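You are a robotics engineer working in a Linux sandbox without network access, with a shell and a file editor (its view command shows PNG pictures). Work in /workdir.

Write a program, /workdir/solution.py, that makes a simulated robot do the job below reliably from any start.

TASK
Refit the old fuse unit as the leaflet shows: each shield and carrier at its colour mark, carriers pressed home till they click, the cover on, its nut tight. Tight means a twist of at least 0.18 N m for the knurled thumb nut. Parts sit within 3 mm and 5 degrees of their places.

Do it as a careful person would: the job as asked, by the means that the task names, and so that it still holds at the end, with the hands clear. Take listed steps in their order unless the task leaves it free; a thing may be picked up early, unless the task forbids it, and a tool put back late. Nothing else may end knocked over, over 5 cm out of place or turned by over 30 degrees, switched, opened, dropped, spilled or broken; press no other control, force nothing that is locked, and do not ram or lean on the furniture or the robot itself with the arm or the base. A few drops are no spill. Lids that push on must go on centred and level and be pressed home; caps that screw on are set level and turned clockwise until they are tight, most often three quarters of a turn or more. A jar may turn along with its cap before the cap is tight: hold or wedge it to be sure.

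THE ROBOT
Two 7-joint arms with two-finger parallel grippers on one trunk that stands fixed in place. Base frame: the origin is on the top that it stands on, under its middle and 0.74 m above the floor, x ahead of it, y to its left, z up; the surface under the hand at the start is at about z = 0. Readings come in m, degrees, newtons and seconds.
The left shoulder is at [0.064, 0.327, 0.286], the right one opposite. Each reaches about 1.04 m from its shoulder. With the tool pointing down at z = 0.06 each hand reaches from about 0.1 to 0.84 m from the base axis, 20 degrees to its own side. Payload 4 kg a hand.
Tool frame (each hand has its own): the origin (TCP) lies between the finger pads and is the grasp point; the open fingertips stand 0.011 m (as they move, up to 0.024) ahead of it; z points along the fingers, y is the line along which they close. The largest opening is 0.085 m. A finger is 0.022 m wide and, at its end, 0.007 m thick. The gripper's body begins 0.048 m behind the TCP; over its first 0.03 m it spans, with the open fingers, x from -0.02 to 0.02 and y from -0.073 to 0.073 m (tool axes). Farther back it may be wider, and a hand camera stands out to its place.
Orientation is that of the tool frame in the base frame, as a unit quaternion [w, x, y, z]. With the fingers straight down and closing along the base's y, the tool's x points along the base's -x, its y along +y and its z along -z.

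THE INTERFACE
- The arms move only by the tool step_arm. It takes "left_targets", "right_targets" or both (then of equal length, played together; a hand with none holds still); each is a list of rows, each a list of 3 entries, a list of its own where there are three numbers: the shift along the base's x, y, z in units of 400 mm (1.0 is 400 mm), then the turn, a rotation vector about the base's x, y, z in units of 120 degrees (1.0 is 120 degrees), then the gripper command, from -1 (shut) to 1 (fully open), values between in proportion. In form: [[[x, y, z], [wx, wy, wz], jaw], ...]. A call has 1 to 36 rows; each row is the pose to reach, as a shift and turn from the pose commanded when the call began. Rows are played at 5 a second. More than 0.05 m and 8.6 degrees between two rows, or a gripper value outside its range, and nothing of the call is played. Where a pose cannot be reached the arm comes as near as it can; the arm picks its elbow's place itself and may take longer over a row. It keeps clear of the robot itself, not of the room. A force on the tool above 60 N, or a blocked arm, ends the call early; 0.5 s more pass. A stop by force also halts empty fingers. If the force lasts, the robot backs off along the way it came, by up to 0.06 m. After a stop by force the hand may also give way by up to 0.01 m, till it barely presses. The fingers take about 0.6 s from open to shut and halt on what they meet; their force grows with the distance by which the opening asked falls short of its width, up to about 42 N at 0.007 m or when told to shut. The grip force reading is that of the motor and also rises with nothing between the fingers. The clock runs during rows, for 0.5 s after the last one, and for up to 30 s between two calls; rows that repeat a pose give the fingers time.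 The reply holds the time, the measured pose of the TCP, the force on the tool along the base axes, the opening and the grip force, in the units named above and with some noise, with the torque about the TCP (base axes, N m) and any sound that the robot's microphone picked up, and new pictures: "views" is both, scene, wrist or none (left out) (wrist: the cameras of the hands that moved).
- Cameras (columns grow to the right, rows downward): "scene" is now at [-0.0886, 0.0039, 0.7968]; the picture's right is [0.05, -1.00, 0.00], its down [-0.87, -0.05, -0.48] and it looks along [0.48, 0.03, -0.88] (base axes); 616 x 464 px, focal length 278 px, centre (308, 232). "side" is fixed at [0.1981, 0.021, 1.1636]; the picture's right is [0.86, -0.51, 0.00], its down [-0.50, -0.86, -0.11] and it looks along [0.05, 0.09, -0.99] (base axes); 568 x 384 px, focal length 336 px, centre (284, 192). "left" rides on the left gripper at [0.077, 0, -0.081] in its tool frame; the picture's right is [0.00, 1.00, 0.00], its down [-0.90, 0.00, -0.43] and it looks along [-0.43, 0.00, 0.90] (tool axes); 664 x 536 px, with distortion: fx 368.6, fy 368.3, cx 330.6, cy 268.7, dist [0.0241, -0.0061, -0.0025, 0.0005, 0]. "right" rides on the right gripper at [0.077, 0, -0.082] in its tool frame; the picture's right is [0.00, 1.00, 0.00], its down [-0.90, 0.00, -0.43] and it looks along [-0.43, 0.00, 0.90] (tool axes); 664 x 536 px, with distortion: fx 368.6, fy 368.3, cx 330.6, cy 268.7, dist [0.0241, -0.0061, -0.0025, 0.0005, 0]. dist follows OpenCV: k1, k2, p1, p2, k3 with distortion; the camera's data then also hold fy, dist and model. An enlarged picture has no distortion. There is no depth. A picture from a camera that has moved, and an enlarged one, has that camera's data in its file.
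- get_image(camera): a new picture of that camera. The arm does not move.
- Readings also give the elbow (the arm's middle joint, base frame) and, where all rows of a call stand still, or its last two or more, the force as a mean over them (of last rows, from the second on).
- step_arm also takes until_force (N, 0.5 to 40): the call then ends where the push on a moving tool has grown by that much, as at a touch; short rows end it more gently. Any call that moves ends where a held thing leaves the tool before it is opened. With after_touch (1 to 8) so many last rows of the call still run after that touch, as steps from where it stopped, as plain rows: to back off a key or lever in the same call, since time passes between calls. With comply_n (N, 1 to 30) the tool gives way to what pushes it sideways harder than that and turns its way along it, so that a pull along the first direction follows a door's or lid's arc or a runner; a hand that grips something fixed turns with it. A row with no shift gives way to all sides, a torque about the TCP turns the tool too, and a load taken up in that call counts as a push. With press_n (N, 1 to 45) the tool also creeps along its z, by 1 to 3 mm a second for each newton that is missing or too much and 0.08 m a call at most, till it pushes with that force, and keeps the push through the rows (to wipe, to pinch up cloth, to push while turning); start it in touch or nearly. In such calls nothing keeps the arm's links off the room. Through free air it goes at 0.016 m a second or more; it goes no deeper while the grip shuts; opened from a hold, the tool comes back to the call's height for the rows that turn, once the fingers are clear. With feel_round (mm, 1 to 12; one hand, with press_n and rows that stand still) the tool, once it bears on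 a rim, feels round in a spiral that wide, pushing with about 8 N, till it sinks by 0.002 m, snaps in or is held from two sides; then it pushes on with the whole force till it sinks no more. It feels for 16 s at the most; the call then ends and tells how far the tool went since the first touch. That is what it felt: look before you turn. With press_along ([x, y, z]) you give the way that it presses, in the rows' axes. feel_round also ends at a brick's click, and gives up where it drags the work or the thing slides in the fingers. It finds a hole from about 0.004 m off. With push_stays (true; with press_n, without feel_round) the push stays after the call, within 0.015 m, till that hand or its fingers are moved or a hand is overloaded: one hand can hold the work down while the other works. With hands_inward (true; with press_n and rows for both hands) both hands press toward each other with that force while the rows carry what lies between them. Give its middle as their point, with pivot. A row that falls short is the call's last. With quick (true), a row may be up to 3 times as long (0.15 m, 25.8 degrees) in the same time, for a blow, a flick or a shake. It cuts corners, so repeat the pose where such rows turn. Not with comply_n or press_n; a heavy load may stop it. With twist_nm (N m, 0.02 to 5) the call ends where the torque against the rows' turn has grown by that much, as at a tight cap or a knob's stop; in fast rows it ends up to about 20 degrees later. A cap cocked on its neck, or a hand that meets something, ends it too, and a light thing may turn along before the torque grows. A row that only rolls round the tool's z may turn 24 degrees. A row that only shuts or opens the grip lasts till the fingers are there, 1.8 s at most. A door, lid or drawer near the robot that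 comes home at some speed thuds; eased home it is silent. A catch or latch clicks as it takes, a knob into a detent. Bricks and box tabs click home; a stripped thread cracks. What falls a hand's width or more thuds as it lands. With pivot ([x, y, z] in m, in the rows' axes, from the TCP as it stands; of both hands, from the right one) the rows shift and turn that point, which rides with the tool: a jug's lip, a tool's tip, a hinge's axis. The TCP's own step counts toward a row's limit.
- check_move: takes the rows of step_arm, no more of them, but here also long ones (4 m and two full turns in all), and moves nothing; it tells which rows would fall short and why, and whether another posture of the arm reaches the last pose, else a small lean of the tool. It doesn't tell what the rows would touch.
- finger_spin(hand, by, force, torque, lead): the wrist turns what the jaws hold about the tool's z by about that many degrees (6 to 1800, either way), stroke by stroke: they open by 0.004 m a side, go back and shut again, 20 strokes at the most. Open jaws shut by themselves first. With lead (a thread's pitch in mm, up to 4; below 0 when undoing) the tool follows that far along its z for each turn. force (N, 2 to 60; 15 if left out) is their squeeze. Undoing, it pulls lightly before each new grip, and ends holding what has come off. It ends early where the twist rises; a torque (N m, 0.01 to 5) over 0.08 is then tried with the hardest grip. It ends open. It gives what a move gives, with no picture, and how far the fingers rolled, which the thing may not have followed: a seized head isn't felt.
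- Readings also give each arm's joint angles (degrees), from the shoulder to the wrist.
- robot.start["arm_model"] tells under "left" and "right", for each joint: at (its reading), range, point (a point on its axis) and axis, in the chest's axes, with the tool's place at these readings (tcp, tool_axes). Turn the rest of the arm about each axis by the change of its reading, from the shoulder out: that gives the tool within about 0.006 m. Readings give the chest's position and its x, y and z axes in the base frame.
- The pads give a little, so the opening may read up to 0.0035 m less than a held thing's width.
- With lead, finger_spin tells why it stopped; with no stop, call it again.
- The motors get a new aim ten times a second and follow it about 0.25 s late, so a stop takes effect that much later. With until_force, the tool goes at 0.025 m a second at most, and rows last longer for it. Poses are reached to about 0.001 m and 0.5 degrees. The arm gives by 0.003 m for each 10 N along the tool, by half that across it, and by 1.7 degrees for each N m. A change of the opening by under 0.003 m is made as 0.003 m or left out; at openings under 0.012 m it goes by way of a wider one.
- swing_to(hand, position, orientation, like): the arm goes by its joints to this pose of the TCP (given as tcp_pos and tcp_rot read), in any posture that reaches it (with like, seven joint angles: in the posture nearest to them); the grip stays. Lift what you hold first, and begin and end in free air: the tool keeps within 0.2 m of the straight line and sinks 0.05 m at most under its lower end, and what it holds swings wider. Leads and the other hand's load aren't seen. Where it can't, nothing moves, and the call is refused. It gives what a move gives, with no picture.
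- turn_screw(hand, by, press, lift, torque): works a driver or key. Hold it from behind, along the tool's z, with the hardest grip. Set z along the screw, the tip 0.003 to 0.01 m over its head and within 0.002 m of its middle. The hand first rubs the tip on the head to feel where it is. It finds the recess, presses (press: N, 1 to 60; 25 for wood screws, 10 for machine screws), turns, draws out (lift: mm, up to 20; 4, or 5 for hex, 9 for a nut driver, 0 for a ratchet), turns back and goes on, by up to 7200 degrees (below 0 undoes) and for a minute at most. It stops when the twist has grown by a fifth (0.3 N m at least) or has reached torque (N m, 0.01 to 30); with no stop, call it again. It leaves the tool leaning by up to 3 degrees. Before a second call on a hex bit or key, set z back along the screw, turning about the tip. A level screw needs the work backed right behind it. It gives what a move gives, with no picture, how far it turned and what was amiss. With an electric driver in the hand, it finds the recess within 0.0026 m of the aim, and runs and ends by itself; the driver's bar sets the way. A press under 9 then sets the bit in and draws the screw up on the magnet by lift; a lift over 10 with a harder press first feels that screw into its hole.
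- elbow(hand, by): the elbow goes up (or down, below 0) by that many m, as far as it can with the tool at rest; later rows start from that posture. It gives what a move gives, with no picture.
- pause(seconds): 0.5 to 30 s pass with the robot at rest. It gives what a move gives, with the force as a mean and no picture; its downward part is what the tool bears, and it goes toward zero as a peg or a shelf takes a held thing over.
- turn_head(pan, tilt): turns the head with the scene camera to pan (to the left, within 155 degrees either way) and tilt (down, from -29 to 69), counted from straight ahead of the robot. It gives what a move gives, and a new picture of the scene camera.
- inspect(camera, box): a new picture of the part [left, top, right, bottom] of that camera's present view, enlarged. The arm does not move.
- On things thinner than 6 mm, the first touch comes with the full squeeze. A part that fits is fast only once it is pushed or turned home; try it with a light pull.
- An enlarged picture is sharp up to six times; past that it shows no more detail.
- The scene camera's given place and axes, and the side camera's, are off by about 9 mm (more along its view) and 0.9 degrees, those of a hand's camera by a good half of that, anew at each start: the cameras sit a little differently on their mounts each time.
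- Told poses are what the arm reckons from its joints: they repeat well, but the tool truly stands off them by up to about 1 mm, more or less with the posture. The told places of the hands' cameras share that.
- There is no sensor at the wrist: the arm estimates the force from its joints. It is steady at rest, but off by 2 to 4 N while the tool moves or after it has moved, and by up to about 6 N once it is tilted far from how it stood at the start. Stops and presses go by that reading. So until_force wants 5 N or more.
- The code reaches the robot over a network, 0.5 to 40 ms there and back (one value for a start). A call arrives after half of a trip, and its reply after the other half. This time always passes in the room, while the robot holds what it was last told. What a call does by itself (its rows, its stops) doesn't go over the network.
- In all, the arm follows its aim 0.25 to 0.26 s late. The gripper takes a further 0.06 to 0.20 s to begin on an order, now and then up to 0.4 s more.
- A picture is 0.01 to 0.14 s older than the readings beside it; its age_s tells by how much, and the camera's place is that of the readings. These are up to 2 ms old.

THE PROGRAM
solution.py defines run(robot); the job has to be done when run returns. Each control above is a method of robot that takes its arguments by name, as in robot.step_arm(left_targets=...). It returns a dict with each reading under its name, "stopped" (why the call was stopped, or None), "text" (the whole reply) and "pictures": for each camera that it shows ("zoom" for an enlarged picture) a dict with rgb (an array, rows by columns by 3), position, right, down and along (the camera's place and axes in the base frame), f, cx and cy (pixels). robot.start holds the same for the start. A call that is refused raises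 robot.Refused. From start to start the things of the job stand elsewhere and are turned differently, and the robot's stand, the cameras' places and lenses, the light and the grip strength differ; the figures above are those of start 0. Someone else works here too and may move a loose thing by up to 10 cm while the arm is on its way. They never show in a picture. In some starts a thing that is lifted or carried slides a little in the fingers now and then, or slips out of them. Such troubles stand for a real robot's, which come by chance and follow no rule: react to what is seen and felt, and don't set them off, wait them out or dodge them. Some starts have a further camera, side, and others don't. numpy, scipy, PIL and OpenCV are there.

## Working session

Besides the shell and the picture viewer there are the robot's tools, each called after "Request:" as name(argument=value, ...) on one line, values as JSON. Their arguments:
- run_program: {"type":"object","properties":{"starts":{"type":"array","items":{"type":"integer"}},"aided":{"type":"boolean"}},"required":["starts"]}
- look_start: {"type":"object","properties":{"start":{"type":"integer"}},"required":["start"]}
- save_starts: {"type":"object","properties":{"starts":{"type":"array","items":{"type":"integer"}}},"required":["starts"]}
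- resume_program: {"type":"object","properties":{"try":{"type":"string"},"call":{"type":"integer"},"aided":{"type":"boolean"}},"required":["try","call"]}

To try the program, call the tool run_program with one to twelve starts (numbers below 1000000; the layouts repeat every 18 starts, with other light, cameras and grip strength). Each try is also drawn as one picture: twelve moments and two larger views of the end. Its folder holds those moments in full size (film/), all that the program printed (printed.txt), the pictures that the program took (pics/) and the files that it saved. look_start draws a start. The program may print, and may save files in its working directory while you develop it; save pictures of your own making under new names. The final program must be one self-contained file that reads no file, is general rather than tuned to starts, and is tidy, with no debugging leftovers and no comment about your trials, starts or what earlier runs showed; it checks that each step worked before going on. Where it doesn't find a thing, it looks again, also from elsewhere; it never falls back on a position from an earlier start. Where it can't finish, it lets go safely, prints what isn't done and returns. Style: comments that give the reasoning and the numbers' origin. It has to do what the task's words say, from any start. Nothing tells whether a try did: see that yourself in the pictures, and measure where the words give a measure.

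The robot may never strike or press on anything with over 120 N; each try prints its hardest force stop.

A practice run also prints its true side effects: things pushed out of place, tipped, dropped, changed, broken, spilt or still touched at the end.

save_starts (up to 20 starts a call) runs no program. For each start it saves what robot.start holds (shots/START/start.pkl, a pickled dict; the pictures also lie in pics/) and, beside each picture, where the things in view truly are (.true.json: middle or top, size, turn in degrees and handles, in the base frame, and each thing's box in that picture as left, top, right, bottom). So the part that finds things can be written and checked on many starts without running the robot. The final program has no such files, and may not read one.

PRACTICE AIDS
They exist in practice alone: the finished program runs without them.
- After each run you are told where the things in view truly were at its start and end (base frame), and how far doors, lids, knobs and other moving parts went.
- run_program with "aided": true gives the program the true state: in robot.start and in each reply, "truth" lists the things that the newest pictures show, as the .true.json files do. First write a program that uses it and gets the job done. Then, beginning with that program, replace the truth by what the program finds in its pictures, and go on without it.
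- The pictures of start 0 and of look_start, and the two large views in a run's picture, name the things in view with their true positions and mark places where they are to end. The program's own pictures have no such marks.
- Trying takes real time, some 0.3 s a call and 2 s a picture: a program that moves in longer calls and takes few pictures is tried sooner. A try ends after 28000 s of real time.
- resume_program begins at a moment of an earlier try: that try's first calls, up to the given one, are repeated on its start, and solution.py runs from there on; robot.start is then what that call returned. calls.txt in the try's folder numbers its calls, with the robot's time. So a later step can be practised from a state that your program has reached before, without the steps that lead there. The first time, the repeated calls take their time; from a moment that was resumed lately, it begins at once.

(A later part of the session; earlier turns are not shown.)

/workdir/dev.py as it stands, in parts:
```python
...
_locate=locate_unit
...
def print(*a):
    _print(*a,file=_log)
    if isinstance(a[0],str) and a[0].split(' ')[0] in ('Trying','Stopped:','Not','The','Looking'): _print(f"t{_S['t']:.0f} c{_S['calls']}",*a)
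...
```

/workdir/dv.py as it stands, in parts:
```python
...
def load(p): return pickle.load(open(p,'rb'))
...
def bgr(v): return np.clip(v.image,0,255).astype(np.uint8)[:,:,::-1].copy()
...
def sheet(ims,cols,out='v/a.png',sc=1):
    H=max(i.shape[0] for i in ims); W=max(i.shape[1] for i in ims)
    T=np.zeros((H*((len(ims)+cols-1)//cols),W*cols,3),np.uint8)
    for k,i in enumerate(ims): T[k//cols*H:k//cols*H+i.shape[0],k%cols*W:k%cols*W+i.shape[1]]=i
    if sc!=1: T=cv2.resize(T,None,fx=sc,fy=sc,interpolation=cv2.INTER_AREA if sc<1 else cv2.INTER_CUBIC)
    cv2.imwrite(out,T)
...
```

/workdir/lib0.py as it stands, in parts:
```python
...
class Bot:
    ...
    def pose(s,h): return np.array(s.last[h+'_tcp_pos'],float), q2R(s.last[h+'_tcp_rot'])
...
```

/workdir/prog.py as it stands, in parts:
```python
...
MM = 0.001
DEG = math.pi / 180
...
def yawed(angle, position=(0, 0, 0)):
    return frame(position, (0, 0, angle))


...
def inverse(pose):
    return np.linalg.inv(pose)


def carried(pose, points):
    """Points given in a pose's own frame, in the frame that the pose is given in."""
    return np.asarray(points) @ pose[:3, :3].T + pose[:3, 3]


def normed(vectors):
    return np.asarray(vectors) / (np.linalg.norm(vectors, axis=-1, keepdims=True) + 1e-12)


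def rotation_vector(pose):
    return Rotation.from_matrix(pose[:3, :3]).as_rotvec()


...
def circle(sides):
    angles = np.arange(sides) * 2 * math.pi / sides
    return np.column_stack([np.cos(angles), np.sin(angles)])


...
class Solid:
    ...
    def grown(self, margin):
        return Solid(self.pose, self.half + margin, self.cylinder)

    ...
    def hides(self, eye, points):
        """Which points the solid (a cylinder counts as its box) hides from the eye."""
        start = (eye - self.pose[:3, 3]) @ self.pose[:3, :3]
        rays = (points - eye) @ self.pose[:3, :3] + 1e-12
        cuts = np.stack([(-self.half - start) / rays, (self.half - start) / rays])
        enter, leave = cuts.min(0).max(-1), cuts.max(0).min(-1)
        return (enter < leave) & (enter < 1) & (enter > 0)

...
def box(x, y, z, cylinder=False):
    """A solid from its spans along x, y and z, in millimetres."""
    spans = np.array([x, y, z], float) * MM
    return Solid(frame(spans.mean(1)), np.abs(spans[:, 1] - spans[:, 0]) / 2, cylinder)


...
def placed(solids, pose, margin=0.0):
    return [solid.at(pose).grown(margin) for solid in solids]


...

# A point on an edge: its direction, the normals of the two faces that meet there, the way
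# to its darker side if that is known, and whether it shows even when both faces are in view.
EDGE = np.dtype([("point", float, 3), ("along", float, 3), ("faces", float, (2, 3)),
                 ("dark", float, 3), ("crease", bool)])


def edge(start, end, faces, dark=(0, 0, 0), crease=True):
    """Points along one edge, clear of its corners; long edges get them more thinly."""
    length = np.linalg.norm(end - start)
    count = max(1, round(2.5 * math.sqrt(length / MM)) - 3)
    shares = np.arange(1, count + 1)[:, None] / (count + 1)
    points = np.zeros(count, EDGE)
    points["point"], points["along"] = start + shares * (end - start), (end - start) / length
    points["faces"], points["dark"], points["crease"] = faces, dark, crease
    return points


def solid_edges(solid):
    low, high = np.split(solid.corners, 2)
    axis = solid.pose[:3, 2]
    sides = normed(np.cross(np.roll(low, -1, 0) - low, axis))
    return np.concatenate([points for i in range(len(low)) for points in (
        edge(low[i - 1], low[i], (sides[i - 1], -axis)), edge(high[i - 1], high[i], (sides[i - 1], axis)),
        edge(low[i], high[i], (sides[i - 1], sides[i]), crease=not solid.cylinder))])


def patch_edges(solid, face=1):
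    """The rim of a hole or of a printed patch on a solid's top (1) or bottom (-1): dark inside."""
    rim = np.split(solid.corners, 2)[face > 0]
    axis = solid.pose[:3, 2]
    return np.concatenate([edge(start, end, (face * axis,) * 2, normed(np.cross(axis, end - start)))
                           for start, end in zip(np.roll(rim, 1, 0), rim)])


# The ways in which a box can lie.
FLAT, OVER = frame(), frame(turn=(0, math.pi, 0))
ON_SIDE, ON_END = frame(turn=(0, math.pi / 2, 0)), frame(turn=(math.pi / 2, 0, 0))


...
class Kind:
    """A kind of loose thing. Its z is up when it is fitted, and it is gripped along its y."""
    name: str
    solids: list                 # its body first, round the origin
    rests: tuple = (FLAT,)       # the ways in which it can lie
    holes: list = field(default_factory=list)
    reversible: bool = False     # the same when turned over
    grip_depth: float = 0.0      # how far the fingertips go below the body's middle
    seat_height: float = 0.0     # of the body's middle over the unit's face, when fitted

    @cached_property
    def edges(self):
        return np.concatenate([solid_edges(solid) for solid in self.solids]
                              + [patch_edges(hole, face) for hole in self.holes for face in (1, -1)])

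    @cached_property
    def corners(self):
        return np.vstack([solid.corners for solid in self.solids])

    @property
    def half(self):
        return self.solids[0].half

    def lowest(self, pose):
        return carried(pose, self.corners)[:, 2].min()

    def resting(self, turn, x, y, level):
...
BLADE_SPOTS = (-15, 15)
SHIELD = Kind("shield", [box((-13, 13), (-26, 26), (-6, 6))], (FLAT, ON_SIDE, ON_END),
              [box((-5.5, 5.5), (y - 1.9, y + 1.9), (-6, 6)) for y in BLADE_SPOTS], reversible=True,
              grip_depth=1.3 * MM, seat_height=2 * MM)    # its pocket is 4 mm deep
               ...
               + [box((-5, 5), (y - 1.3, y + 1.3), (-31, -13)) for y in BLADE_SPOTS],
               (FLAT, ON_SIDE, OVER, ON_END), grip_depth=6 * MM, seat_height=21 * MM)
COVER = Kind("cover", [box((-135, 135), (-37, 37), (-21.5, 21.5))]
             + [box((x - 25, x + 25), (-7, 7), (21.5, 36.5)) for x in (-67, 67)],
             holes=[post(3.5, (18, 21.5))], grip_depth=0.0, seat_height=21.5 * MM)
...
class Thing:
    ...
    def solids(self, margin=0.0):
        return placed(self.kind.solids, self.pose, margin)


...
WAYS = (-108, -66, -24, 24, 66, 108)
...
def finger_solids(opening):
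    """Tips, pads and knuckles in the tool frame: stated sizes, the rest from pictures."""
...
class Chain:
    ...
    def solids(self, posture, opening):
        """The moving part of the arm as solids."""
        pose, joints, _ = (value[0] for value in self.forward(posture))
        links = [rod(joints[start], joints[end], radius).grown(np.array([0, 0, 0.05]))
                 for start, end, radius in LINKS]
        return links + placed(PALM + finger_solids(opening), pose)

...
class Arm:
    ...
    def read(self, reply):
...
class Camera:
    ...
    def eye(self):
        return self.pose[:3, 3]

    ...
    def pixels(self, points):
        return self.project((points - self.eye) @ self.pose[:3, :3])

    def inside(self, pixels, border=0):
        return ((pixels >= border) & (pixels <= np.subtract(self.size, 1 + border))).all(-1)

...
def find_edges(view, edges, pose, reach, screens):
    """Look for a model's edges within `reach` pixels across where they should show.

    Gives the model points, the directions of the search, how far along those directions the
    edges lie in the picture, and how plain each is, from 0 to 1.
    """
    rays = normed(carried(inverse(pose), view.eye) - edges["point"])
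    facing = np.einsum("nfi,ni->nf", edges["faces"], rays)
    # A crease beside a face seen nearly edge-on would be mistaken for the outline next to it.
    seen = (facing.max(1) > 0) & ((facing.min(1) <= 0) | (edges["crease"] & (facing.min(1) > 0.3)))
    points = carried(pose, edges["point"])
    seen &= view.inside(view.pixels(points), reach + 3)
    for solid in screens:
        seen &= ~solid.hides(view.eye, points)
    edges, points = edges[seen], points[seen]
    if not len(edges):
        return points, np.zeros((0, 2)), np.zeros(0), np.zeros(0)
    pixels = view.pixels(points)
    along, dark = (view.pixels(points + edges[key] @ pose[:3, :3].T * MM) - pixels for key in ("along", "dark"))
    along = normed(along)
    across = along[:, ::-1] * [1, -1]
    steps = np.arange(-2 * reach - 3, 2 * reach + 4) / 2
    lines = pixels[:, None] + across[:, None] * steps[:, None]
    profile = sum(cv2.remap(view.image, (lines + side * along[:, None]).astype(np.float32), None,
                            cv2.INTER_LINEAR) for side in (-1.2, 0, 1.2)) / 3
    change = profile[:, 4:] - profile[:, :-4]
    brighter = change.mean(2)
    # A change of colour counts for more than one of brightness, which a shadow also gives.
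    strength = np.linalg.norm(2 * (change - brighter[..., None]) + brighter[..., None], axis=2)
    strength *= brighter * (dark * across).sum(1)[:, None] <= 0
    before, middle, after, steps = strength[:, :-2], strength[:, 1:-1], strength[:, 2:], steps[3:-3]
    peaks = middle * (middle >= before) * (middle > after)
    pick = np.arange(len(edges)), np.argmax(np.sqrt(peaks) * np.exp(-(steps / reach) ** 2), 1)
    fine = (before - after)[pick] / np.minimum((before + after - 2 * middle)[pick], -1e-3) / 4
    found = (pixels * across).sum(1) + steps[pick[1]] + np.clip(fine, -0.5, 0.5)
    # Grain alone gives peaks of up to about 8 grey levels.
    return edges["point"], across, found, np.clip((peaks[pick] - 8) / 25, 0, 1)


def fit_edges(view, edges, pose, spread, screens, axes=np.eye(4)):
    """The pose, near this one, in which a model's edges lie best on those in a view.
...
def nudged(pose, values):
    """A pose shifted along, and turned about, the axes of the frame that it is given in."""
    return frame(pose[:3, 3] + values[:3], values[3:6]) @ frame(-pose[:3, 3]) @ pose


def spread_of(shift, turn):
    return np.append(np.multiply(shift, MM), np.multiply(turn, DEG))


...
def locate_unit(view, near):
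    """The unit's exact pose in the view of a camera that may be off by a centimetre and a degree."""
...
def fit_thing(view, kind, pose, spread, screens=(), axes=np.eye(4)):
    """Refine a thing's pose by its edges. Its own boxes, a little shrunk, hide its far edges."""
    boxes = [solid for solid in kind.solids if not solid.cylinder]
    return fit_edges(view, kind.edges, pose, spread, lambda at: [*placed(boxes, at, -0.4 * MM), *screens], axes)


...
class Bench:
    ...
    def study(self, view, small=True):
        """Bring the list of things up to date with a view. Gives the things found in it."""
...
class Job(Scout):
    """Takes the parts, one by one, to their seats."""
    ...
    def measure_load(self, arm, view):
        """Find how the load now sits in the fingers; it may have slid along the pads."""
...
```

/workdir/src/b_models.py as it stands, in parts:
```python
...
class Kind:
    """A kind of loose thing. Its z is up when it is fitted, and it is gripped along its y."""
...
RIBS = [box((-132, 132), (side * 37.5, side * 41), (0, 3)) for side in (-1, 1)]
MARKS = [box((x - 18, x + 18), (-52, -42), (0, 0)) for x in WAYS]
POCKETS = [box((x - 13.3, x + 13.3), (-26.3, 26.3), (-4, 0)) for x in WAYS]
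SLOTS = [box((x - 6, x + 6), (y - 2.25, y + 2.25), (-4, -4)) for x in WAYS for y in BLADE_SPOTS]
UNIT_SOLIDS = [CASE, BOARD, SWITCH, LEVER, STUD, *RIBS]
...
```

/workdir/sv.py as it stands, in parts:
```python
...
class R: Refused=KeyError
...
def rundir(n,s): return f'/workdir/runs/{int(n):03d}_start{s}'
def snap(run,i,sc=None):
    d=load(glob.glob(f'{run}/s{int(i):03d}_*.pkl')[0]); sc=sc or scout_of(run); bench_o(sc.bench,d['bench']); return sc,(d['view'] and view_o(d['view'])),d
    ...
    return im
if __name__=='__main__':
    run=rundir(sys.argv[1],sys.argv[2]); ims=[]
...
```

Request:
run_program(starts=[0,3], aided=true)

```text
start 0: the program ran to its end; ended at 480 s after 270 calls; force stops 0; side effects: none; picture: runs/011_start0/film.png
truly, at the start (base frame, m): fuse shield middle [0.135, 0.265, 0.006], turned -104.0 degrees; fuse shield middle [0.326, 0.444, 0.006], turned -92.0 degrees; fuse shield middle [0.221, 0.324, 0.006], turned -173.0 degrees; fuse shield middle [0.371, 0.304, 0.006], turned -113.0 degrees; fuse shield middle [0.186, 0.497, 0.006], turned -147.0 degrees; fuse shield middle [0.288, 0.314, 0.006], turned -85.0 degrees; fuse cover middle [0.507, 0.412, 0.029], turned -12.0 degrees; fuse carrier middle [0.421, -0.265, 0.026], turned -87.0 degrees; fuse carrier middle [0.1, -0.052, 0.011], turned 116.0 degrees; fuse carrier middle [0.424, -0.318, 0.026], turned -87.0 degrees; fuse carrier middle [0.339, -0.27, 0.026], turned -87.0 degrees; fuse carrier middle [0.135, -0.195, 0.011], turned -26.0 degrees; fuse carrier middle [0.418, -0.213, 0.026], turned -87.0 degrees; knurled thumb nut middle [0.196, -0.419, 0.008], turned -61.0 degrees; fuse unit leaflet middle [0.564, 0.055, 0.133], turned -98.0 degrees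; carrier holder middle [0.38, -0.268, 0.011], turned -87.0 degrees
truly, at the end (base frame, m): fuse shield middle [0.135, 0.265, 0.006], turned -104.0 degrees; fuse shield middle [0.295, 0.141, 0.044], turned -90.0 degrees; fuse shield middle [0.295, 0.099, 0.044], turned 90.0 degrees; fuse shield middle [0.295, 0.051, 0.044], turned -90.0 degrees; fuse shield middle [0.295, 0.009, 0.044], turned 90.0 degrees; fuse shield middle [0.295, -0.034, 0.046], turned -89.0 degrees; fuse cover middle [0.507, 0.412, 0.029], turned -12.0 degrees; fuse carrier middle [0.421, -0.265, 0.026], turned -87.0 degrees; fuse carrier middle [0.1, -0.052, 0.011], turned 116.0 degrees; fuse carrier middle [0.424, -0.318, 0.026], turned -87.0 degrees; fuse carrier middle [0.339, -0.27, 0.026], turned -87.0 degrees; fuse carrier middle [0.135, -0.195, 0.011], turned -26.0 degrees; fuse carrier middle [0.418, -0.213, 0.026], turned -87.0 degrees; knurled thumb nut middle [0.196, -0.419, 0.008], turned -61.0 degrees; fuse unit leaflet middle [0.564, 0.055, 0.133], turned -98.0 degrees
t99 c46 Trying again: refused: it found no way there; nothing moved
t275 c145 Trying again: the fingers did not close on the yellow shield
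t315 c172 Looking from elsewhere: no clear way for the right arm
t348 c189 Trying again: the white shield is nowhere to be seen
t397 c224 Looking from elsewhere: no clear way for the right arm
t431 c239 Trying again: the white shield is nowhere to be seen
t449 c255 Looking from elsewhere: no clear way for the right arm
t480 c270 Trying again: the white shield is nowhere to be seen
t480 c270 Stopped: gave up on the white shield
t480 c270 Not done: white shield, white carrier, grey carrier, red carrier, green carrier, blue carrier, yellow carrier, cover, nut
real 388 cpu 45

start 3: the program ran to its end; ended at 886 s after 478 calls; force stops 0; side effects: none; picture: runs/011_start3/film.png
truly, at the start (base frame, m): fuse shield middle [0.079, 0.229, 0.006], turned 14.0 degrees; fuse shield middle [0.347, 0.418, 0.006], turned 166.0 degrees; fuse shield middle [0.229, 0.328, 0.006], turned 42.0 degrees; fuse shield middle [0.429, 0.153, 0.006], turned -79.0 degrees; fuse shield middle [0.163, 0.384, 0.006], turned 180.0 degrees; fuse shield middle [0.322, 0.348, 0.006], turned 74.0 degrees; fuse cover middle [0.485, 0.353, 0.029], turned -84.0 degrees; fuse carrier middle [0.417, -0.231, 0.026], turned -75.0 degrees; fuse carrier middle [0.213, -0.279, 0.011], turned 98.0 degrees; fuse carrier middle [0.431, -0.282, 0.026], turned -75.0 degrees; fuse carrier middle [0.338, -0.252, 0.026], turned -75.0 degrees; fuse carrier middle [0.176, -0.401, 0.011], turned -30.0 degrees; fuse carrier middle [0.403, -0.18, 0.026], turned -75.0 degrees; knurled thumb nut middle [0.302, -0.443, 0.008], turned -67.0 degrees; fuse unit leaflet middle [0.594, -0.103, 0.133], turned -91.0 degrees; carrier holder middle [0.378, -0.242, 0.011], turned -75.0 degrees
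truly, at the end (base frame, m): fuse shield middle [0.295, 0.183, 0.044], turned -90.0 degrees; fuse shield middle [0.295, 0.141, 0.044], turned 90.0 degrees; fuse shield middle [0.295, 0.099, 0.044], turned 90.0 degrees; fuse shield middle [0.295, 0.051, 0.044], turned -90.0 degrees; fuse shield middle [0.295, 0.009, 0.044], turned -90.0 degrees; fuse shield middle [0.295, -0.033, 0.044], turned 90.0 degrees; fuse cover middle [0.485, 0.353, 0.029], turned -84.0 degrees; fuse carrier middle [0.295, 0.183, 0.055], turned -90.0 degrees; fuse carrier middle [0.295, 0.142, 0.054], turned -90.0 degrees; fuse carrier middle [0.295, 0.099, 0.055], turned -90.0 degrees; fuse carrier middle [0.295, 0.052, 0.054], turned -91.0 degrees; fuse carrier middle [0.176, -0.401, 0.011], turned -30.0 degrees; fuse carrier middle [0.295, -0.033, 0.054], turned -90.0 degrees; knurled thumb nut middle [0.302, -0.443, 0.008], turned -67.0 degrees; carrier holder middle [0.377, -0.242, 0.011], turned -75.0 degrees; fuse unit leaflet middle [0.594, -0.103, 0.133], turned -91.0 degrees
t499 c272 Trying again: the grey carrier is nowhere to be seen
t770 c410 Trying again: the grey carrier is nowhere to be seen
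t828 c444 Trying again: the grey carrier is nowhere to be seen
t886 c478 Trying again: the grey carrier is nowhere to be seen
t886 c478 Stopped: gave up on the grey carrier
t886 c478 Not done: grey carrier, cover, nut
real 747 cpu 72
```

```bash
cd /workdir; grep -v 'study\|peek' runs/011_start0/log.txt | cut -c1-200 | head -75; grep -n 'study' runs/011_start0/log.txt | grep -o 's[0-9]* c\|[a-z]*\.shF(13[0-9],26[^)]*)' | tr '\n' ' ' | cut -c1-900
```

```text
calib left 3 [-0.7 -2.8 -0. ] [ 1.4 -0.5 -1. ] unit [294.6  74.8  42. ] -89.89 t 41.6
calib right 3 [-1.2 -0.6  2.8] [-0.2 -1.5  1.5] unit [295.2  74.8  42. ] -90.03 t 69.5
[s17 c43 t93] === advance white shield
   plan whi.shF(136,266,6|0.79) right stage [140. 140.   6.] lean 40 w52 o66 0.3s
Trying again: refused: it found no way there; nothing moved
[s18 c46 t99] === advance grey shield
   plan gre.shF(184,496,6|0.80) left stage [340. 580.   6.] lean 10 w52 o74 0.4s
   plan gre.shF(186,497,6|0.69) left stage [300. 580.   6.] lean 10 w52 o74 0.4s
[s20 c60 t128]   load grey shield shift [-1.   0.2  1.2] [ 0.1 -0.7 -0.1] share 0.85 w 0.052
   lower gap -1.4 off [-0.2  0.2 -1.4] [ 0.1  0.1 -0.2] F [ 1.2 -1.7  0.1] t 132.4
   let go left [-505.2    4.3  -37.4] F [ 1.2 -1.7  0.1]
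[s21 c64 t135] === advance grey shield
   plan gre.shF(300,580,5|0.69) left FINAL lean 0 w52 o74 0.1s
   plan gre.shF(299,580,6|0.67) left FINAL lean 0 w52 o74 0.1s
[s23 c77 t154]   load grey shield shift [-1.   0.3  0.8] [ 0.   2.3 -0. ] share 0.9 w 0.052
   unit [ 0.2 -0.4  0. ] [-0.1  0.1  0.1]
   lower gap -0.9 off [ 0.5 -0.1 -0.9] [ 0.  -0.1  0.1] F [ 1.4 -1.2  1.9] t 158.7
   let go left [66.8 -0.4  1. ] F [ 1.4 -1.2  1.9]
[s24 c82 t161]   check
   seated [-0.5 -0.9 -0.2] [0.  0.2 0.1]
[s25 c82 t161] === advance red shield
   plan red.shF(326,444,6|0.79) left stage [300. 580.   6.] lean 0 w26 o48 0.2s
   plan red.shF(326,444,6|0.97) left FINAL lean 0 w52 o66 0.1s
[s27 c95 t186]   load red shield shift [-0.5  0.3  2.2] [ 0. -3. -0.] share 0.67 w 0.052
   unit [0.6 0.  0.5] [-0.1  0.   0.1]
   lower gap 0.0 off [-0.  -0.4  0. ] [-0.3  0.3  0.2] F [ 0.8 -1.5  2.6] t 191.1
   let go left [-65.4   0.3   2.5] F [ 0.8 -1.5  2.6]
[s28 c100 t194]   check
   seated [ 0.5  0.3 -0.4] [ 0.  -0.   0.5]
[s29 c100 t194] === advance green shield
   plan gre.shF(371,305,6|0.87) left FINAL lean 0 w52 o74 0.1s
   plan gre.shF(371,304,6|0.95) left FINAL lean 0 w52 o74 0.1s
[s31 c112 t214]   load green shield shift [-0.4  0.3  1.1] [-0.   2.9  0.1] share 0.92 w 0.052
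   unit [ 0.2 -0.6  0.2] [-0.  0.  0.]
   lower gap -0.7 off [-0.6 -0.6 -0.7] [-0.5  0.3  0. ] F [ 0.8 -1.8  0.1] t 218.3
   let go left [24.8  0.   1.4] F [ 0.8 -1.8  0.1]
[s32 c117 t221]   check
   seated [ 0.5  0.3 -0.3] [-0.  -0.1  0.1]
[s33 c117 t221] === advance blue shield
   plan blu.shF(221,323,6|0.99) right FINAL lean 0 w52 o74 0.0s
   plan blu.shF(221,324,6|0.96) right FINAL lean 0 w52 o74 0.0s
[s35 c132 t255]   load blue shield shift [-0.5  0.1  0.9] [-0.   1.1  0.1] share 0.85 w 0.052
   unit [-0.2  0.3  0.4] [-0.1 -0.   0.1]
   lower gap -0.3 off [-0.8 -0.1 -0.3] [0.1 0.2 0.1] F [1.5 1.1 0.4] t 259.6
   let go right [-25.    0.2   2.1] F [1.5 1.1 0.4]
[s36 c137 t262]   check
   seated [ 0.2  0.4 -0.4] [-0.  -0.1 -0.1]
[s37 c137 t262] === advance yellow shield
   plan yel.shF(288,314,6|0.96) right FINAL lean 0 w52 o74 0.1s
   plan yel.shF(289,314,6|0.93) right FINAL lean 0 w52 o74 0.1s
Trying again: the fingers did not close on the yellow shield
[s39 c147 t278] === advance white shield
   plan whi.shF(136,266,6|0.61) right stage [140. 140.   6.] lean 40 w52 o66 0.2s
Looking from elsewhere: no clear way for the right arm
Trying again: the white shield is nowhere to be seen
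[s56 c189 t348] === advance yellow shield
   plan yel.shF(382,294,6|0.88) left FINAL lean 0 w52 o74 0.1s
   plan yel.shF(382,295,6|0.98) left FINAL lean 0 w52 o74 0.1s
[s58 c202 t368]   load yellow shield shift [-0.1  0.2  1.6] [ 0.  -0.2 -0. ] share 0.82 w 0.052
   unit [ 0.3 -0.8 -0. ] [-0.  -0.2  0.1]
   stopped: stopped in row 7 (left hand): the force on the tool changed by as much as was asked; the commanded pose now lies on the row's line, as far along as the tool got step_arm c 204
   lower gap 1.7 off [-0.2 -0.6  1.7] [-0.1 -0.2  0.1] F [ 1.  -0.5  1.2] t 373.0
   let go left [108.5   0.1   4. ] F [ 1.  -0.5  1.2]
[s59 c207 t376]   check
   seated [ 0.3  0.3 -0.1] [-0.   0.1 -0.1]
[s60 c207 t376] === advance white shield
Looking from elsewhere: no clear way for the right arm
Trying again: the white shield is nowhere to be seen
[s75 c239 t431] === advance white shield
Looking from elsewhere: no clear way for the right arm
Trying again: the white shield is nowhere to be seen
Stopped: gave up on the white shield
Not done: white shield, white carrier, grey carrier, red carrier, green carrier, blue carrier, yellow carrier, cover, nut
s8 c s9 c whi.shF(136,266,6|0.65) s10 c whi.shF(136,266,6|0.80) s11 c whi.shF(136,266,6|0.66) s12 c whi.shF(136,266,6|0.79) s13 c s14 c s15 c whi.shF(135,265,6|0.38) s16 c s19 c s22 c s26 c s30 c s34 c whi.shF(136,266,6|0.61) s38 c s40 c gre.shF(136,266,6|0.82) s41 c whi.shF(136,265,6|0.75) s42 c s43 c whi.shF(136,266,6|0.65) s44 c whi.shF(136,266,6|0.81) s45 c whi.shF(136,266,6|0.66) s46 c whi.shF(136,266,6|0.81) s47 c s48 c s49 c s50 c s51 c s52 c s53 c s54 c s55 c s57 c s61 c s62 c whi.shF(136,266,6|0.65) s63 c whi.shF(136,266,6|0.80) s64 c whi.shF(136,266,6|0.66) s65 c whi.shF(136,266,6|0.79) s66 c s67 c s68 c s69 c s70 c s71 c s72 c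 s73 c s74 c s76 c s77 c whi.shF(136,266,6|0.64) s78 c whi.shF(136,266,6|0.79) s79 c whi.shF(136,266,6|0.66) s80 c whi.shF(136,266,6|0.78) s81 c s82 c s83 c s84 c s85 c s86 c s87 c s88 c s89 c 
```

```bash
cd /workdir && grep -v 'study\|peek' runs/011_start3/log.txt | cut -c1-190 | sed -n '/advance.*carrier/,$p' | head -62;  grep 'study' runs/011_start3/log.txt | grep -o 's[0-9]* c\|[a-z]*\.[a-zA-Z]*(1[0-9][0-9],-[34][^)]*)' | tr '\n' ' ' | sed 's/\(s[0-9]* c \)*\(s[0-9]*\) c /\2 /g' | cut -c1-900
```

```text
[s61 c218 t402] === advance white carrier
   plan whi.caF(418,-230,33|0.68) left FINAL lean 0 w48 o70 0.1s
   plan whi.caF(418,-232,34|0.98) left FINAL lean 0 w48 o70 0.1s
[s63 c230 t422]   load white carrier shift [-0.5  0.2  0.9] [-0.  -2.2  0. ] share 0.79 w 0.0481
   unit [0.3 1.6 0.8] [-0.1 -0.  -0.5]
   stopped: stopped in row 4 (left hand): the force on the tool changed by as much as was asked; the commanded pose now lies on the row's line, as far along as the tool got step_arm c 232
   lower gap 15.4 off [-0.1 -0.8 15.4] [ 0.1 -0.  -0.3] F [ 0.3 -0.2  0.9] t 426.8
   stopped: stopped in row 6 (left hand): it sank and bears again, or is held from two sides; the commanded pose is now the measured one step_arm c 233
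   call {'press_n': 8, 'feel_round': 3} [295.3 181.8  85. ] [ 0.4 -2.7 -1.8] ['the left tool went since the first touch: [-0.0005, -0.0014, -0.0102]', 'stopped in row 6 (left hand): it sank 
   heard snap step_arm c 234
   call {'press_n': 30} [295.6 181.6  78.1] [-3.6 -2.3 20.6] ['heard: snap']
   let go left [-105.7    2.6   19.7] F [-3.6 -2.3 20.6]
[s64 c237 t436]   check
   seated [-0.8 -0.4 -0.4] [-0.  -0.1 -0.4]
[s65 c237 t436] === advance grey carrier
Trying again: the grey carrier is nowhere to be seen
[s81 c272 t499] === advance red carrier
   plan red.caS(212,-287,11|0.75) right stage [ 420. -460.   31.] lean 50 w48 o70 0.5s
   plan red.caS(214,-288,11|0.83) right stage [ 420. -460.   31.] lean 50 w48 o70 0.5s
[s83 c286 t523]   load red carrier shift [-0.6  0.4 -0.4] [-0.1  1.1  0. ] share 0.68 w 0.0481
   lower gap 0.2 off [0.2 0.6 0.1] [ 0.1  0.2 -0.2] F [0.9 0.8 4.5] t 527.8
   let go right [536.4 124.8 -10.8] F [0.9 0.8 4.5]
[s84 c290 t531] === advance red carrier
   plan red.caF(421,-460,31|0.83) right FINAL lean 0 w48 o70 0.1s
   plan red.caF(420,-460,31|0.69) right FINAL lean 0 w48 o70 0.1s
[s86 c304 t555]   load red carrier shift [ 0.7  0.1 -0.4] [-0.  -1.6 -0. ] share 0.59 w 0.0481
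   unit [-0.1  0.5  0.7] [-0.  0.  0.]
   stopped: stopped in row 4 (right hand): the force on the tool changed by as much as was asked; the commanded pose now lies on the row's line, as far along as the tool got step_arm c 306
   lower gap 17.0 off [-0.6  0.4 17. ] [-0.1 -0.2  0.4] F [-1.7  2.8  2. ] t 559.0
   stopped: stopped in row 6 (right hand): it sank and bears again, or is held from two sides; the commanded pose is now the measured one step_arm c 307
   call {'press_n': 8, 'feel_round': 3} [294.  137.7  90.1] [-2.   2.   1.6] ['the right tool went since the first touch: [-0.0002, -0.0037, -0.0058]', 'stopped in row 6 (right hand): it san
[s87 c309 t566]   load red carrier shift [ 0.3 -0.1 -0.3] [-0.1  0.1  0. ] share 0.64 w 0.0481
   unit [-0.   0.4  0.7] [-0.  0. -0.]
   stopped: stopped in row 5 (right hand): the force on the tool changed by as much as was asked; the commanded pose now lies on the row's line, as far along as the tool got step_arm c 311
   lower gap 16.6 off [ 0.   0.  16.6] [ 0.  -0.  -0.1] F [0.  1.8 1. ] t 570.0
   call {'press_n': 8, 'feel_round': 3} [293.6 139.   83.4] [-1.1 -1.9  9.9] ['the right tool went since the first touch: [-0.0002, -0.0008, -0.0042]']
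   call {'press_n': 30} [293.8 139.4  82.4] [-3.4 -7.8 29.3] []
   heard snap step_arm c 314
   call {'press_n': 45} [293.7 142.   73.5] [ -4.2 -10.2  42.3] ['heard: snap']
   let go right [-67.8   0.5  16.7] F [ -4.2 -10.2  42.3]
[s88 c317 t596]   check
   seated [-1.4  0.4 -0.2] [-0.  -0.1  1.9]
[s89 c317 t596] === advance green carrier
   plan gre.caF(339,-251,33|0.53) right FINAL lean 0 w48 o70 0.2s
   plan gre.caF(337,-252,34|0.53) right FINAL lean 0 w48 o70 0.2s
[s91 c330 t617]   load green carrier shift [-0.9  0.1  1.7] [-0.   0.4 -0. ] share 0.52 w 0.0481
   unit [ 0.1 -0.1  0.3] [-0.   0.  -0.1]
   stopped: stopped in row 7 (right hand): the force on the tool changed by as much as was asked; the commanded pose now lies on the row's line, as far along as the tool got step_arm c 332
   lower gap 4.2 off [-1.7 -0.4  4.2] [ 0.1  0.  -0.2] F [ 0.9  1.2 -3.7] t 621.6
   heard snap step_arm c 333
   call {'press_n': 30} [293.7  51.4  76.8] [-6.1 -8.1 29.3] ['heard: snap']
   let go right [25.4  0.2 17.6] F [-6.1 -8.1 29.3]
[s92 c336 t627]   check
   seated [ 1.  -0.4 -0.2] [-0.  -0.   0.4]
[s93 c336 t627] === advance blue carrier
   plan blu.caF(428,-280,33|0.68) right FINAL lean 0 w48 o70 0.1s
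   plan blu.caF(430,-282,34|0.56) right FINAL lean 0 w48 o70 0.1s
[s95 c349 t648]   load blue carrier shift [-0.1  0.1  1.7] [-0.  -3.5  0. ] share 0.51 w 0.0481
   unit [-0.   0.3  0.5] [-0.   0.1 -0. ]
   stopped: stopped in row 5 (right hand): the force on the tool changed by as much as was asked; the commanded pose now lies on the row's line, as far along as the tool got step_arm c 351
   lower gap 14.3 off [-1.1 -0.3 14.3] [ 0.3 -0.1 -0.2] F [ 0.4 -1.   0.6] t 652.6
   call {'press_n': 8, 'feel_round': 3} [293.8  96.2  82.4] [ 1.2  0.7 10.1] ['the right tool went since the first touch: [-0.0003, -0.0008, -0.0055]']
s148 
```

```bash
cd /workdir && cat > lv.py <<'EOF'
# show in-hand fits
from sv import *
ims=[]
for a in sys.argv[1:]:
    n,s,i=a.split(':'); run=rundir(n,s); r=R(); r.start=load(f'{run}/start.pkl'); j=Job(r); _,v,d=snap(run,i,j); arm=[a for a in j.arms if a.load][0]
    g=arm.grip.pose.copy(); sh=j.measure_load(arm,v); print(a,arm.load,(arm.grip.pose[:3,3]-g[:3,3])*1e3,rotation_vector(arm.grip.pose@inverse(g))/DEG,sh)
    k=3; im=cv2.resize(bgr(v),None,fx=k,fy=k,interpolation=cv2.INTER_CUBIC); P=arm.pose@arm.grip.pose; kind=arm.load.kind
    pts,ac,fo,pl=find_edges(v,kind.edges,P,3,placed(finger_solids(arm.opening),arm.pose,.5*MM)+placed([s for s in kind.solids if not s.cylinder],P,-.4*MM))
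    px=v.pixels(carried(P,pts)); q=px+ac*(fo-(px*ac).sum(1))[:,None]
    for p,f,w in zip(px,q,pl):
        cv2.circle(im,tuple(np.rint((p+.5)*k-.5).astype(int).tolist()),1,(255,0,255),-1)
        if w>.2: cv2.circle(im,tuple(np.rint((f+.5)*k-.5).astype(int).tolist()),1,(0,255,255),-1)
    ims.append(im[290*k:460*k,225*k:435*k] if kind is not COVER else cv2.resize(im,(630,510),interpolation=cv2.INTER_AREA))
sheet(ims,3)
EOF
python3 lv.py 11:0:23 11:0:27 11:0:58 11:3:63 11:3:86 11:3:95
```

```text
11:0:23 grey shield [-0.98  0.34  0.81] [ 0.05  2.32 -0.04] 0.89734083
11:0:27 red shield [-0.48  0.26  2.33] [ 0.02 -2.99  0.  ] 0.6939966
11:0:58 yellow shield [-0.11  0.23  1.62] [ 0.02 -0.14 -0.02] 0.8352941
11:3:63 white carrier [ 0.25  0.1  -0.48] [-0.07 -2.59  0.04] 0.8041892
11:3:86 red carrier [ 0.54  0.11 -0.22] [-0.03 -1.36  0.01] 0.5719292
11:3:95 blue carrier [-0.06  0.11  1.64] [-0.03 -3.54  0.03] 0.54103136
```

View /workdir/v/a.png

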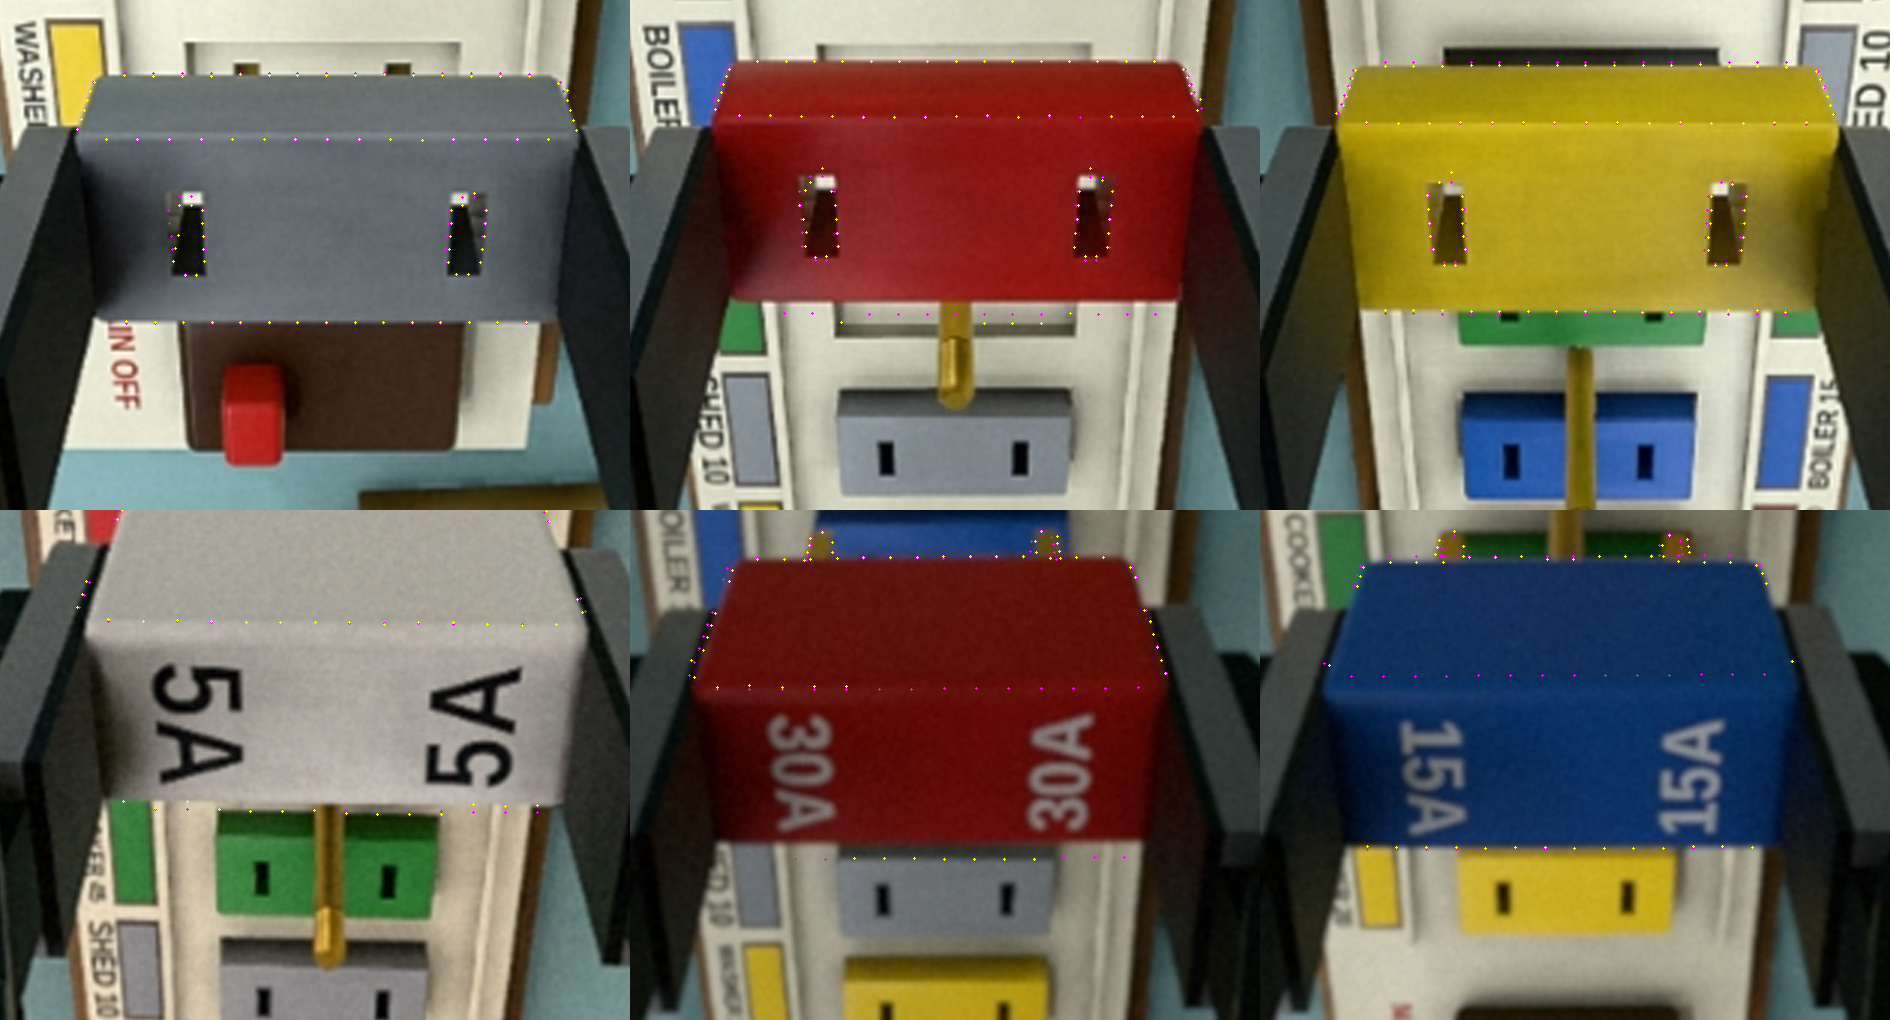

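```bash
cd /workdir && cat > ed.py <<'EOF'
def sub(path,*pairs):
    path='/workdir/'+path; s=open(path).read()
    for a,b in zip(pairs[::2],pairs[1::2]):
        assert s.count(a)>=1,(path,a)
        s=s.replace(a,b)
    open(path,'w').write(s)
def between(path,a,b,new):
    path='/workdir/'+path; s=open(path).read(); i=s.index(a); k=s.index(b,i) if b else len(s)
    open(path,'w').write(s[:i]+new+s[k:])
EOF
python3 - <<'EOF'
from ed import *
between('src/b_models.py','# A point on an edge','def patch_edges','''# A point on an edge: its direction, the normals of the two faces that meet there, the way
# to its darker side if that is known, whether it shows even when both faces are in view,
# and the radius to which it is rounded.
EDGE = np.dtype([("point", float, 3), ("along", float, 3), ("faces", float, (2, 3)),
                 ("dark", float, 3), ("crease", bool), ("rounding", float)])


def edge(start, end, faces, dark=(0, 0, 0), crease=True, rounding=0.0):
    """Points along one edge, clear of its corners; long edges get them more thinly."""
    length = np.linalg.norm(end - start)
    count = max(1, round(2.5 * math.sqrt(length / MM)) - 3)
    shares = np.arange(1, count + 1)[:, None] / (count + 1)
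    points = np.zeros(count, EDGE)
    points["point"], points["along"] = start + shares * (end - start), (end - start) / length
    points["faces"], points["dark"], points["crease"], points["rounding"] = faces, dark, crease, rounding
    return points


def moved_edges(edges, pose):
    edges = edges.copy()
    for name in ("point", "along", "faces", "dark"):
        edges[name] = edges[name] @ pose[:3, :3].T
    edges["point"] += pose[:3, 3]
    return edges


def solid_edges(solid, rounding=0.0):
    """A solid's edges. The points of a rounded edge lie on the axis of its rounding."""
    low, high = np.split(solid.grown(-rounding).corners, 2)
    axis = solid.pose[:3, 2]
    sides = normed(np.cross(np.roll(low, -1, 0) - low, axis))
    return np.concatenate([edge(start, end, (sides[i - 1], face), crease=crease, rounding=rounding)
                           for i in range(len(low)) for start, end, face, crease in (
                               (low[i - 1], low[i], -axis, True), (high[i - 1], high[i], axis, True),
                               (low[i], high[i], sides[i], not solid.cylinder))])


''')
sub('src/b_models.py','''    reversible: bool = False ''','''    rounding: float = 0.0        # of its body's edges
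    reversible: bool = False ''',
'''        return np.concatenate([solid_edges(solid) for solid in self.solids]
''','''        return np.concatenate([solid_edges(self.solids[0], self.rounding), *map(solid_edges, self.solids[1:])]
''','for y in BLADE_SPOTS], reversible=True,','for y in BLADE_SPOTS], 1.2 * MM, reversible=True,',
'(FLAT, ON_SIDE, OVER, ON_END), grip_depth','(FLAT, ON_SIDE, OVER, ON_END), rounding=2 * MM, grip_depth')
between('src/d_sight.py','    points = carried(pose, edges["point"])\n    seen &=','    along = normed(along)','''    # A rounded edge shows where the ray grazes it, or as a crease along its middle.
    outward = edges["faces"].sum(1)
    grazing = np.cross(rays, edges["along"])
    grazing *= np.sign((grazing * outward).sum(1))[:, None]
    outward = normed(np.where(facing.min(1)[:, None] > 0, outward, grazing))
    own = edges["point"] + edges["rounding"][:, None] * outward
    points = carried(pose, own)
    seen &= view.inside(view.pixels(points), reach + 3)
    for solid in screens:
        seen &= ~solid.hides(view.eye, points)
    edges, own, points = edges[seen], own[seen], points[seen]
    if not len(edges):
        return own, np.zeros((0, 2)), np.zeros(0), np.zeros(0)
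    pixels = view.pixels(points)
    along, dark = (view.pixels(points + edges[key] @ pose[:3, :3].T * MM) - pixels for key in ("along", "dark"))
''')
sub('src/d_sight.py','    return edges["point"], across, found,','    return own, across, found,')
sub('src/e_find.py','''    boxes = [solid for solid in kind.solids if not solid.cylinder]
    return fit_edges(view, kind.edges, pose, spread, lambda at: [*placed(boxes, at, -0.4 * MM), *screens], axes)''',
'''    return fit_edges(view, kind.edges, pose, spread, lambda at: [*placed(kind.cores, at), *screens], axes)''',
'''"""Refine a thing's pose by its edges. Its own boxes, a little shrunk, hide its far edges."""''','''"""Refine a thing's pose by its edges."""''')
sub('src/b_models.py','''    @cached_property
    def corners(self):
        return np.vstack([solid''','''    @cached_property
    def cores(self):
        """Its boxes, shrunk so that they hide its far edges and not its near ones."""
        return [solid.grown(-0.4 * MM - (solid is self.solids[0]) * self.rounding / 2)
                for solid in self.solids if not solid.cylinder]

    @cached_property
    def corners(self):
        return np.vstack([solid''')
EOF
cat > ba2.py <<'EOF'
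from sv import *
import prog
def cost(v,edges,P,screens):
    pts,ac,fo,pl=find_edges(v,edges,P,3,screens); m=(v.pixels(carried(P,pts))*ac).sum(1)-fo
    return (pl*m*m/(m*m+.3)).sum(),pl.sum()
def descend(f,p,step,rounds=3):
    best=f(p); print(best)
    for r in range(rounds):
        for k in p:
            for sg in (1,-1):
                moved=False
                while True:
                    q={**p,k:round(p[k]+sg*step/2**r,3)}; c=f(q)
                    if c<best-1e-4: best,p,moved=c,q,True
                    else: break
                if moved: break
        print(round(best,4),p,flush=True)
    return p
if __name__=='__main__':
    V=[]
    for f in sorted(glob.glob('runs/01*/s00[2-7]_locate.pkl')):
        run=os.path.dirname(f); sc,v,d=snap(run,os.path.basename(f)[1:4]); V.append((v,locate_unit(v,sc.bench.unit)))
    def f(p):
        M=[box((x-p['mx'],x+p['mx']),(p['my0'],p['my1']),(p['mz'],p['mz'])) for x in WAYS]; Pk=[box((x-p['px'],x+p['px']),(-p['py'],p['py']),(-4,0)) for x in WAYS]
        S=[box((x-p['sx'],x+p['sx']),(y-p['sy'],y+p['sy']),(p['sz'],p['sz'])) for x in WAYS for y in (-p['so'],p['so'])]
        E=np.concatenate([patch_edges(a) for a in M+Pk+S]); c=np.zeros(2); f.t=[]
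        for v,P in V:
            Q,_=fit_edges(v,E,P,spread_of((1,1,1),(1,1,1)),lambda at:[]); c+=cost(v,E,Q,[]); f.t.append(rotation_vector(inverse(yawed(-90*DEG))@Q)/DEG)
        return c[0]/c[1]
    p=dict(mx=18,my0=-52,my1=-42,mz=0,px=13.3,py=26.3,sx=6,sy=2.25,sz=-4,so=15); f(p); print(len(V),np.mean(f.t,0))
    p=descend(f,p,.3,2); f(p); print(np.mean(f.t,0),np.std(f.t,0))
EOF
time python3 ba2.py
```

```text
30 [-0.44  0.    0.11]
0.2747083845620533
0.1642 {'mx': 18.6, 'my0': -52.6, 'my1': -41.7, 'mz': -0.3, 'px': 13.6, 'py': 26.6, 'sx': 6, 'sy': 2.55, 'sz': -4, 'so': 15}
0.1249 {'mx': 18.45, 'my0': -52.6, 'my1': -41.7, 'mz': 0.3, 'px': 13.45, 'py': 26.45, 'sx': 6, 'sy': 2.4, 'sz': -4, 'so': 15}
[ 0.18 -0.    0.11] [0.34 0.29 0.25]
real	0m31.265s
user	0m30.470s
sys	0m0.395s
```

```bash
cd /workdir && python3 - <<'EOF'
from ed import *
sub('src/b_models.py','box((x - 18, x + 18), (-52, -42), (0, 0))','box((x - 18.5, x + 18.5), (-52.5, -41.6), (0.2, 0.2))','(x - 13.3, x + 13.3), (-26.3, 26.3)','(x - 13.5, x + 13.5), (-26.5, 26.5)','y - 2.25, y + 2.25','y - 2.4, y + 2.4')
EOF
cat > ba3.py <<'EOF'
from ba2 import *
def mk(name,p):
    if name=='shield': return Kind('shield',[box((-p['x'],p['x']),(-p['y'],p['y']),(-p['z'],p['z']))],holes=[box((-p['hx'],p['hx']),(y-p['hy'],y+p['hy']),(-p['z'],p['z'])) for y in BLADE_SPOTS],rounding=p['r']*MM)
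    if name=='carrier': return Kind('carrier',[box((-p['x'],p['x']),(-p['y'],p['y']),(p['z'],13))]+[box((-p['hx'],p['hx']),(y-p['hy'],y+p['hy']),(-31,p['z'])) for y in BLADE_SPOTS],rounding=p['r']*MM)
D={'shield':[],'carrier':[]}
for f in sorted(glob.glob('runs/011*/s*_study.pkl')+glob.glob('runs/011*/s*_load.pkl')):
    run=os.path.dirname(f); sc,v,d=snap(run,os.path.basename(f)[1:4])
    if 'load' in f:
        a=[a for a in sc.arms if a.load][0]; k=a.load.kind; scr=placed(finger_solids(a.opening),a.pose,-.5*MM)
        P,sh=max((fit_thing(v,k,a.pose@nudged(a.grip.pose,spread_of((dx,0,dz),(0,0,0))),spread_of((1.5,.3,1.5),(.2,3,.2)),scr,a.pose) for dx in(-1.5,0,1.5) for dz in (-1,1)),key=lambda x:x[1]); D[k.name].append((v,P,scr,a.pose,1))
    elif v.eye[2]<.25:
        for t in sc.bench.study(v):
            if t.kind.name in D and t.grain<.6*MM and t.match>.6: D[t.kind.name].append((v,t.pose,[],np.eye(4),0))
for name,p in (('shield',dict(r=1.2,x=13,y=26,z=6,hx=5.5,hy=1.9)),('carrier',dict(r=2,x=11,y=24,z=-13,hx=5,hy=1.3))):
    def f(p):
        k=mk(name,p); c=np.zeros(2)
        for v,P,scr,ax,h in D[name]:
            Q,_=fit_thing(v,k,P,spread_of((1,1,1 if h else .2),(.3,2 if h else .3,1)),scr,ax); c+=cost(v,k.edges,Q,scr+placed(k.cores,Q))
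        return c[0]/c[1]
    print(name,len(D[name])); descend(f,p,.3,2)
EOF
time python3 ba3.py
```

```text
shield 39
0.24219100644591338
0.2205 {'r': 1.5, 'x': 13, 'y': 26, 'z': 6, 'hx': 5.5, 'hy': 1.6}
0.1997 {'r': 1.35, 'x': 13, 'y': 26, 'z': 6, 'hx': 5.5, 'hy': 1.75}
carrier 18
0.2860661900431625
0.273 {'r': 2.3, 'x': 11, 'y': 24, 'z': -13, 'hx': 5.6, 'hy': 1.3}
0.2679 {'r': 2.15, 'x': 11, 'y': 24, 'z': -12.85, 'hx': 5.3, 'hy': 1.3}
real	0m23.690s
user	0m22.754s
sys	0m0.641s
```

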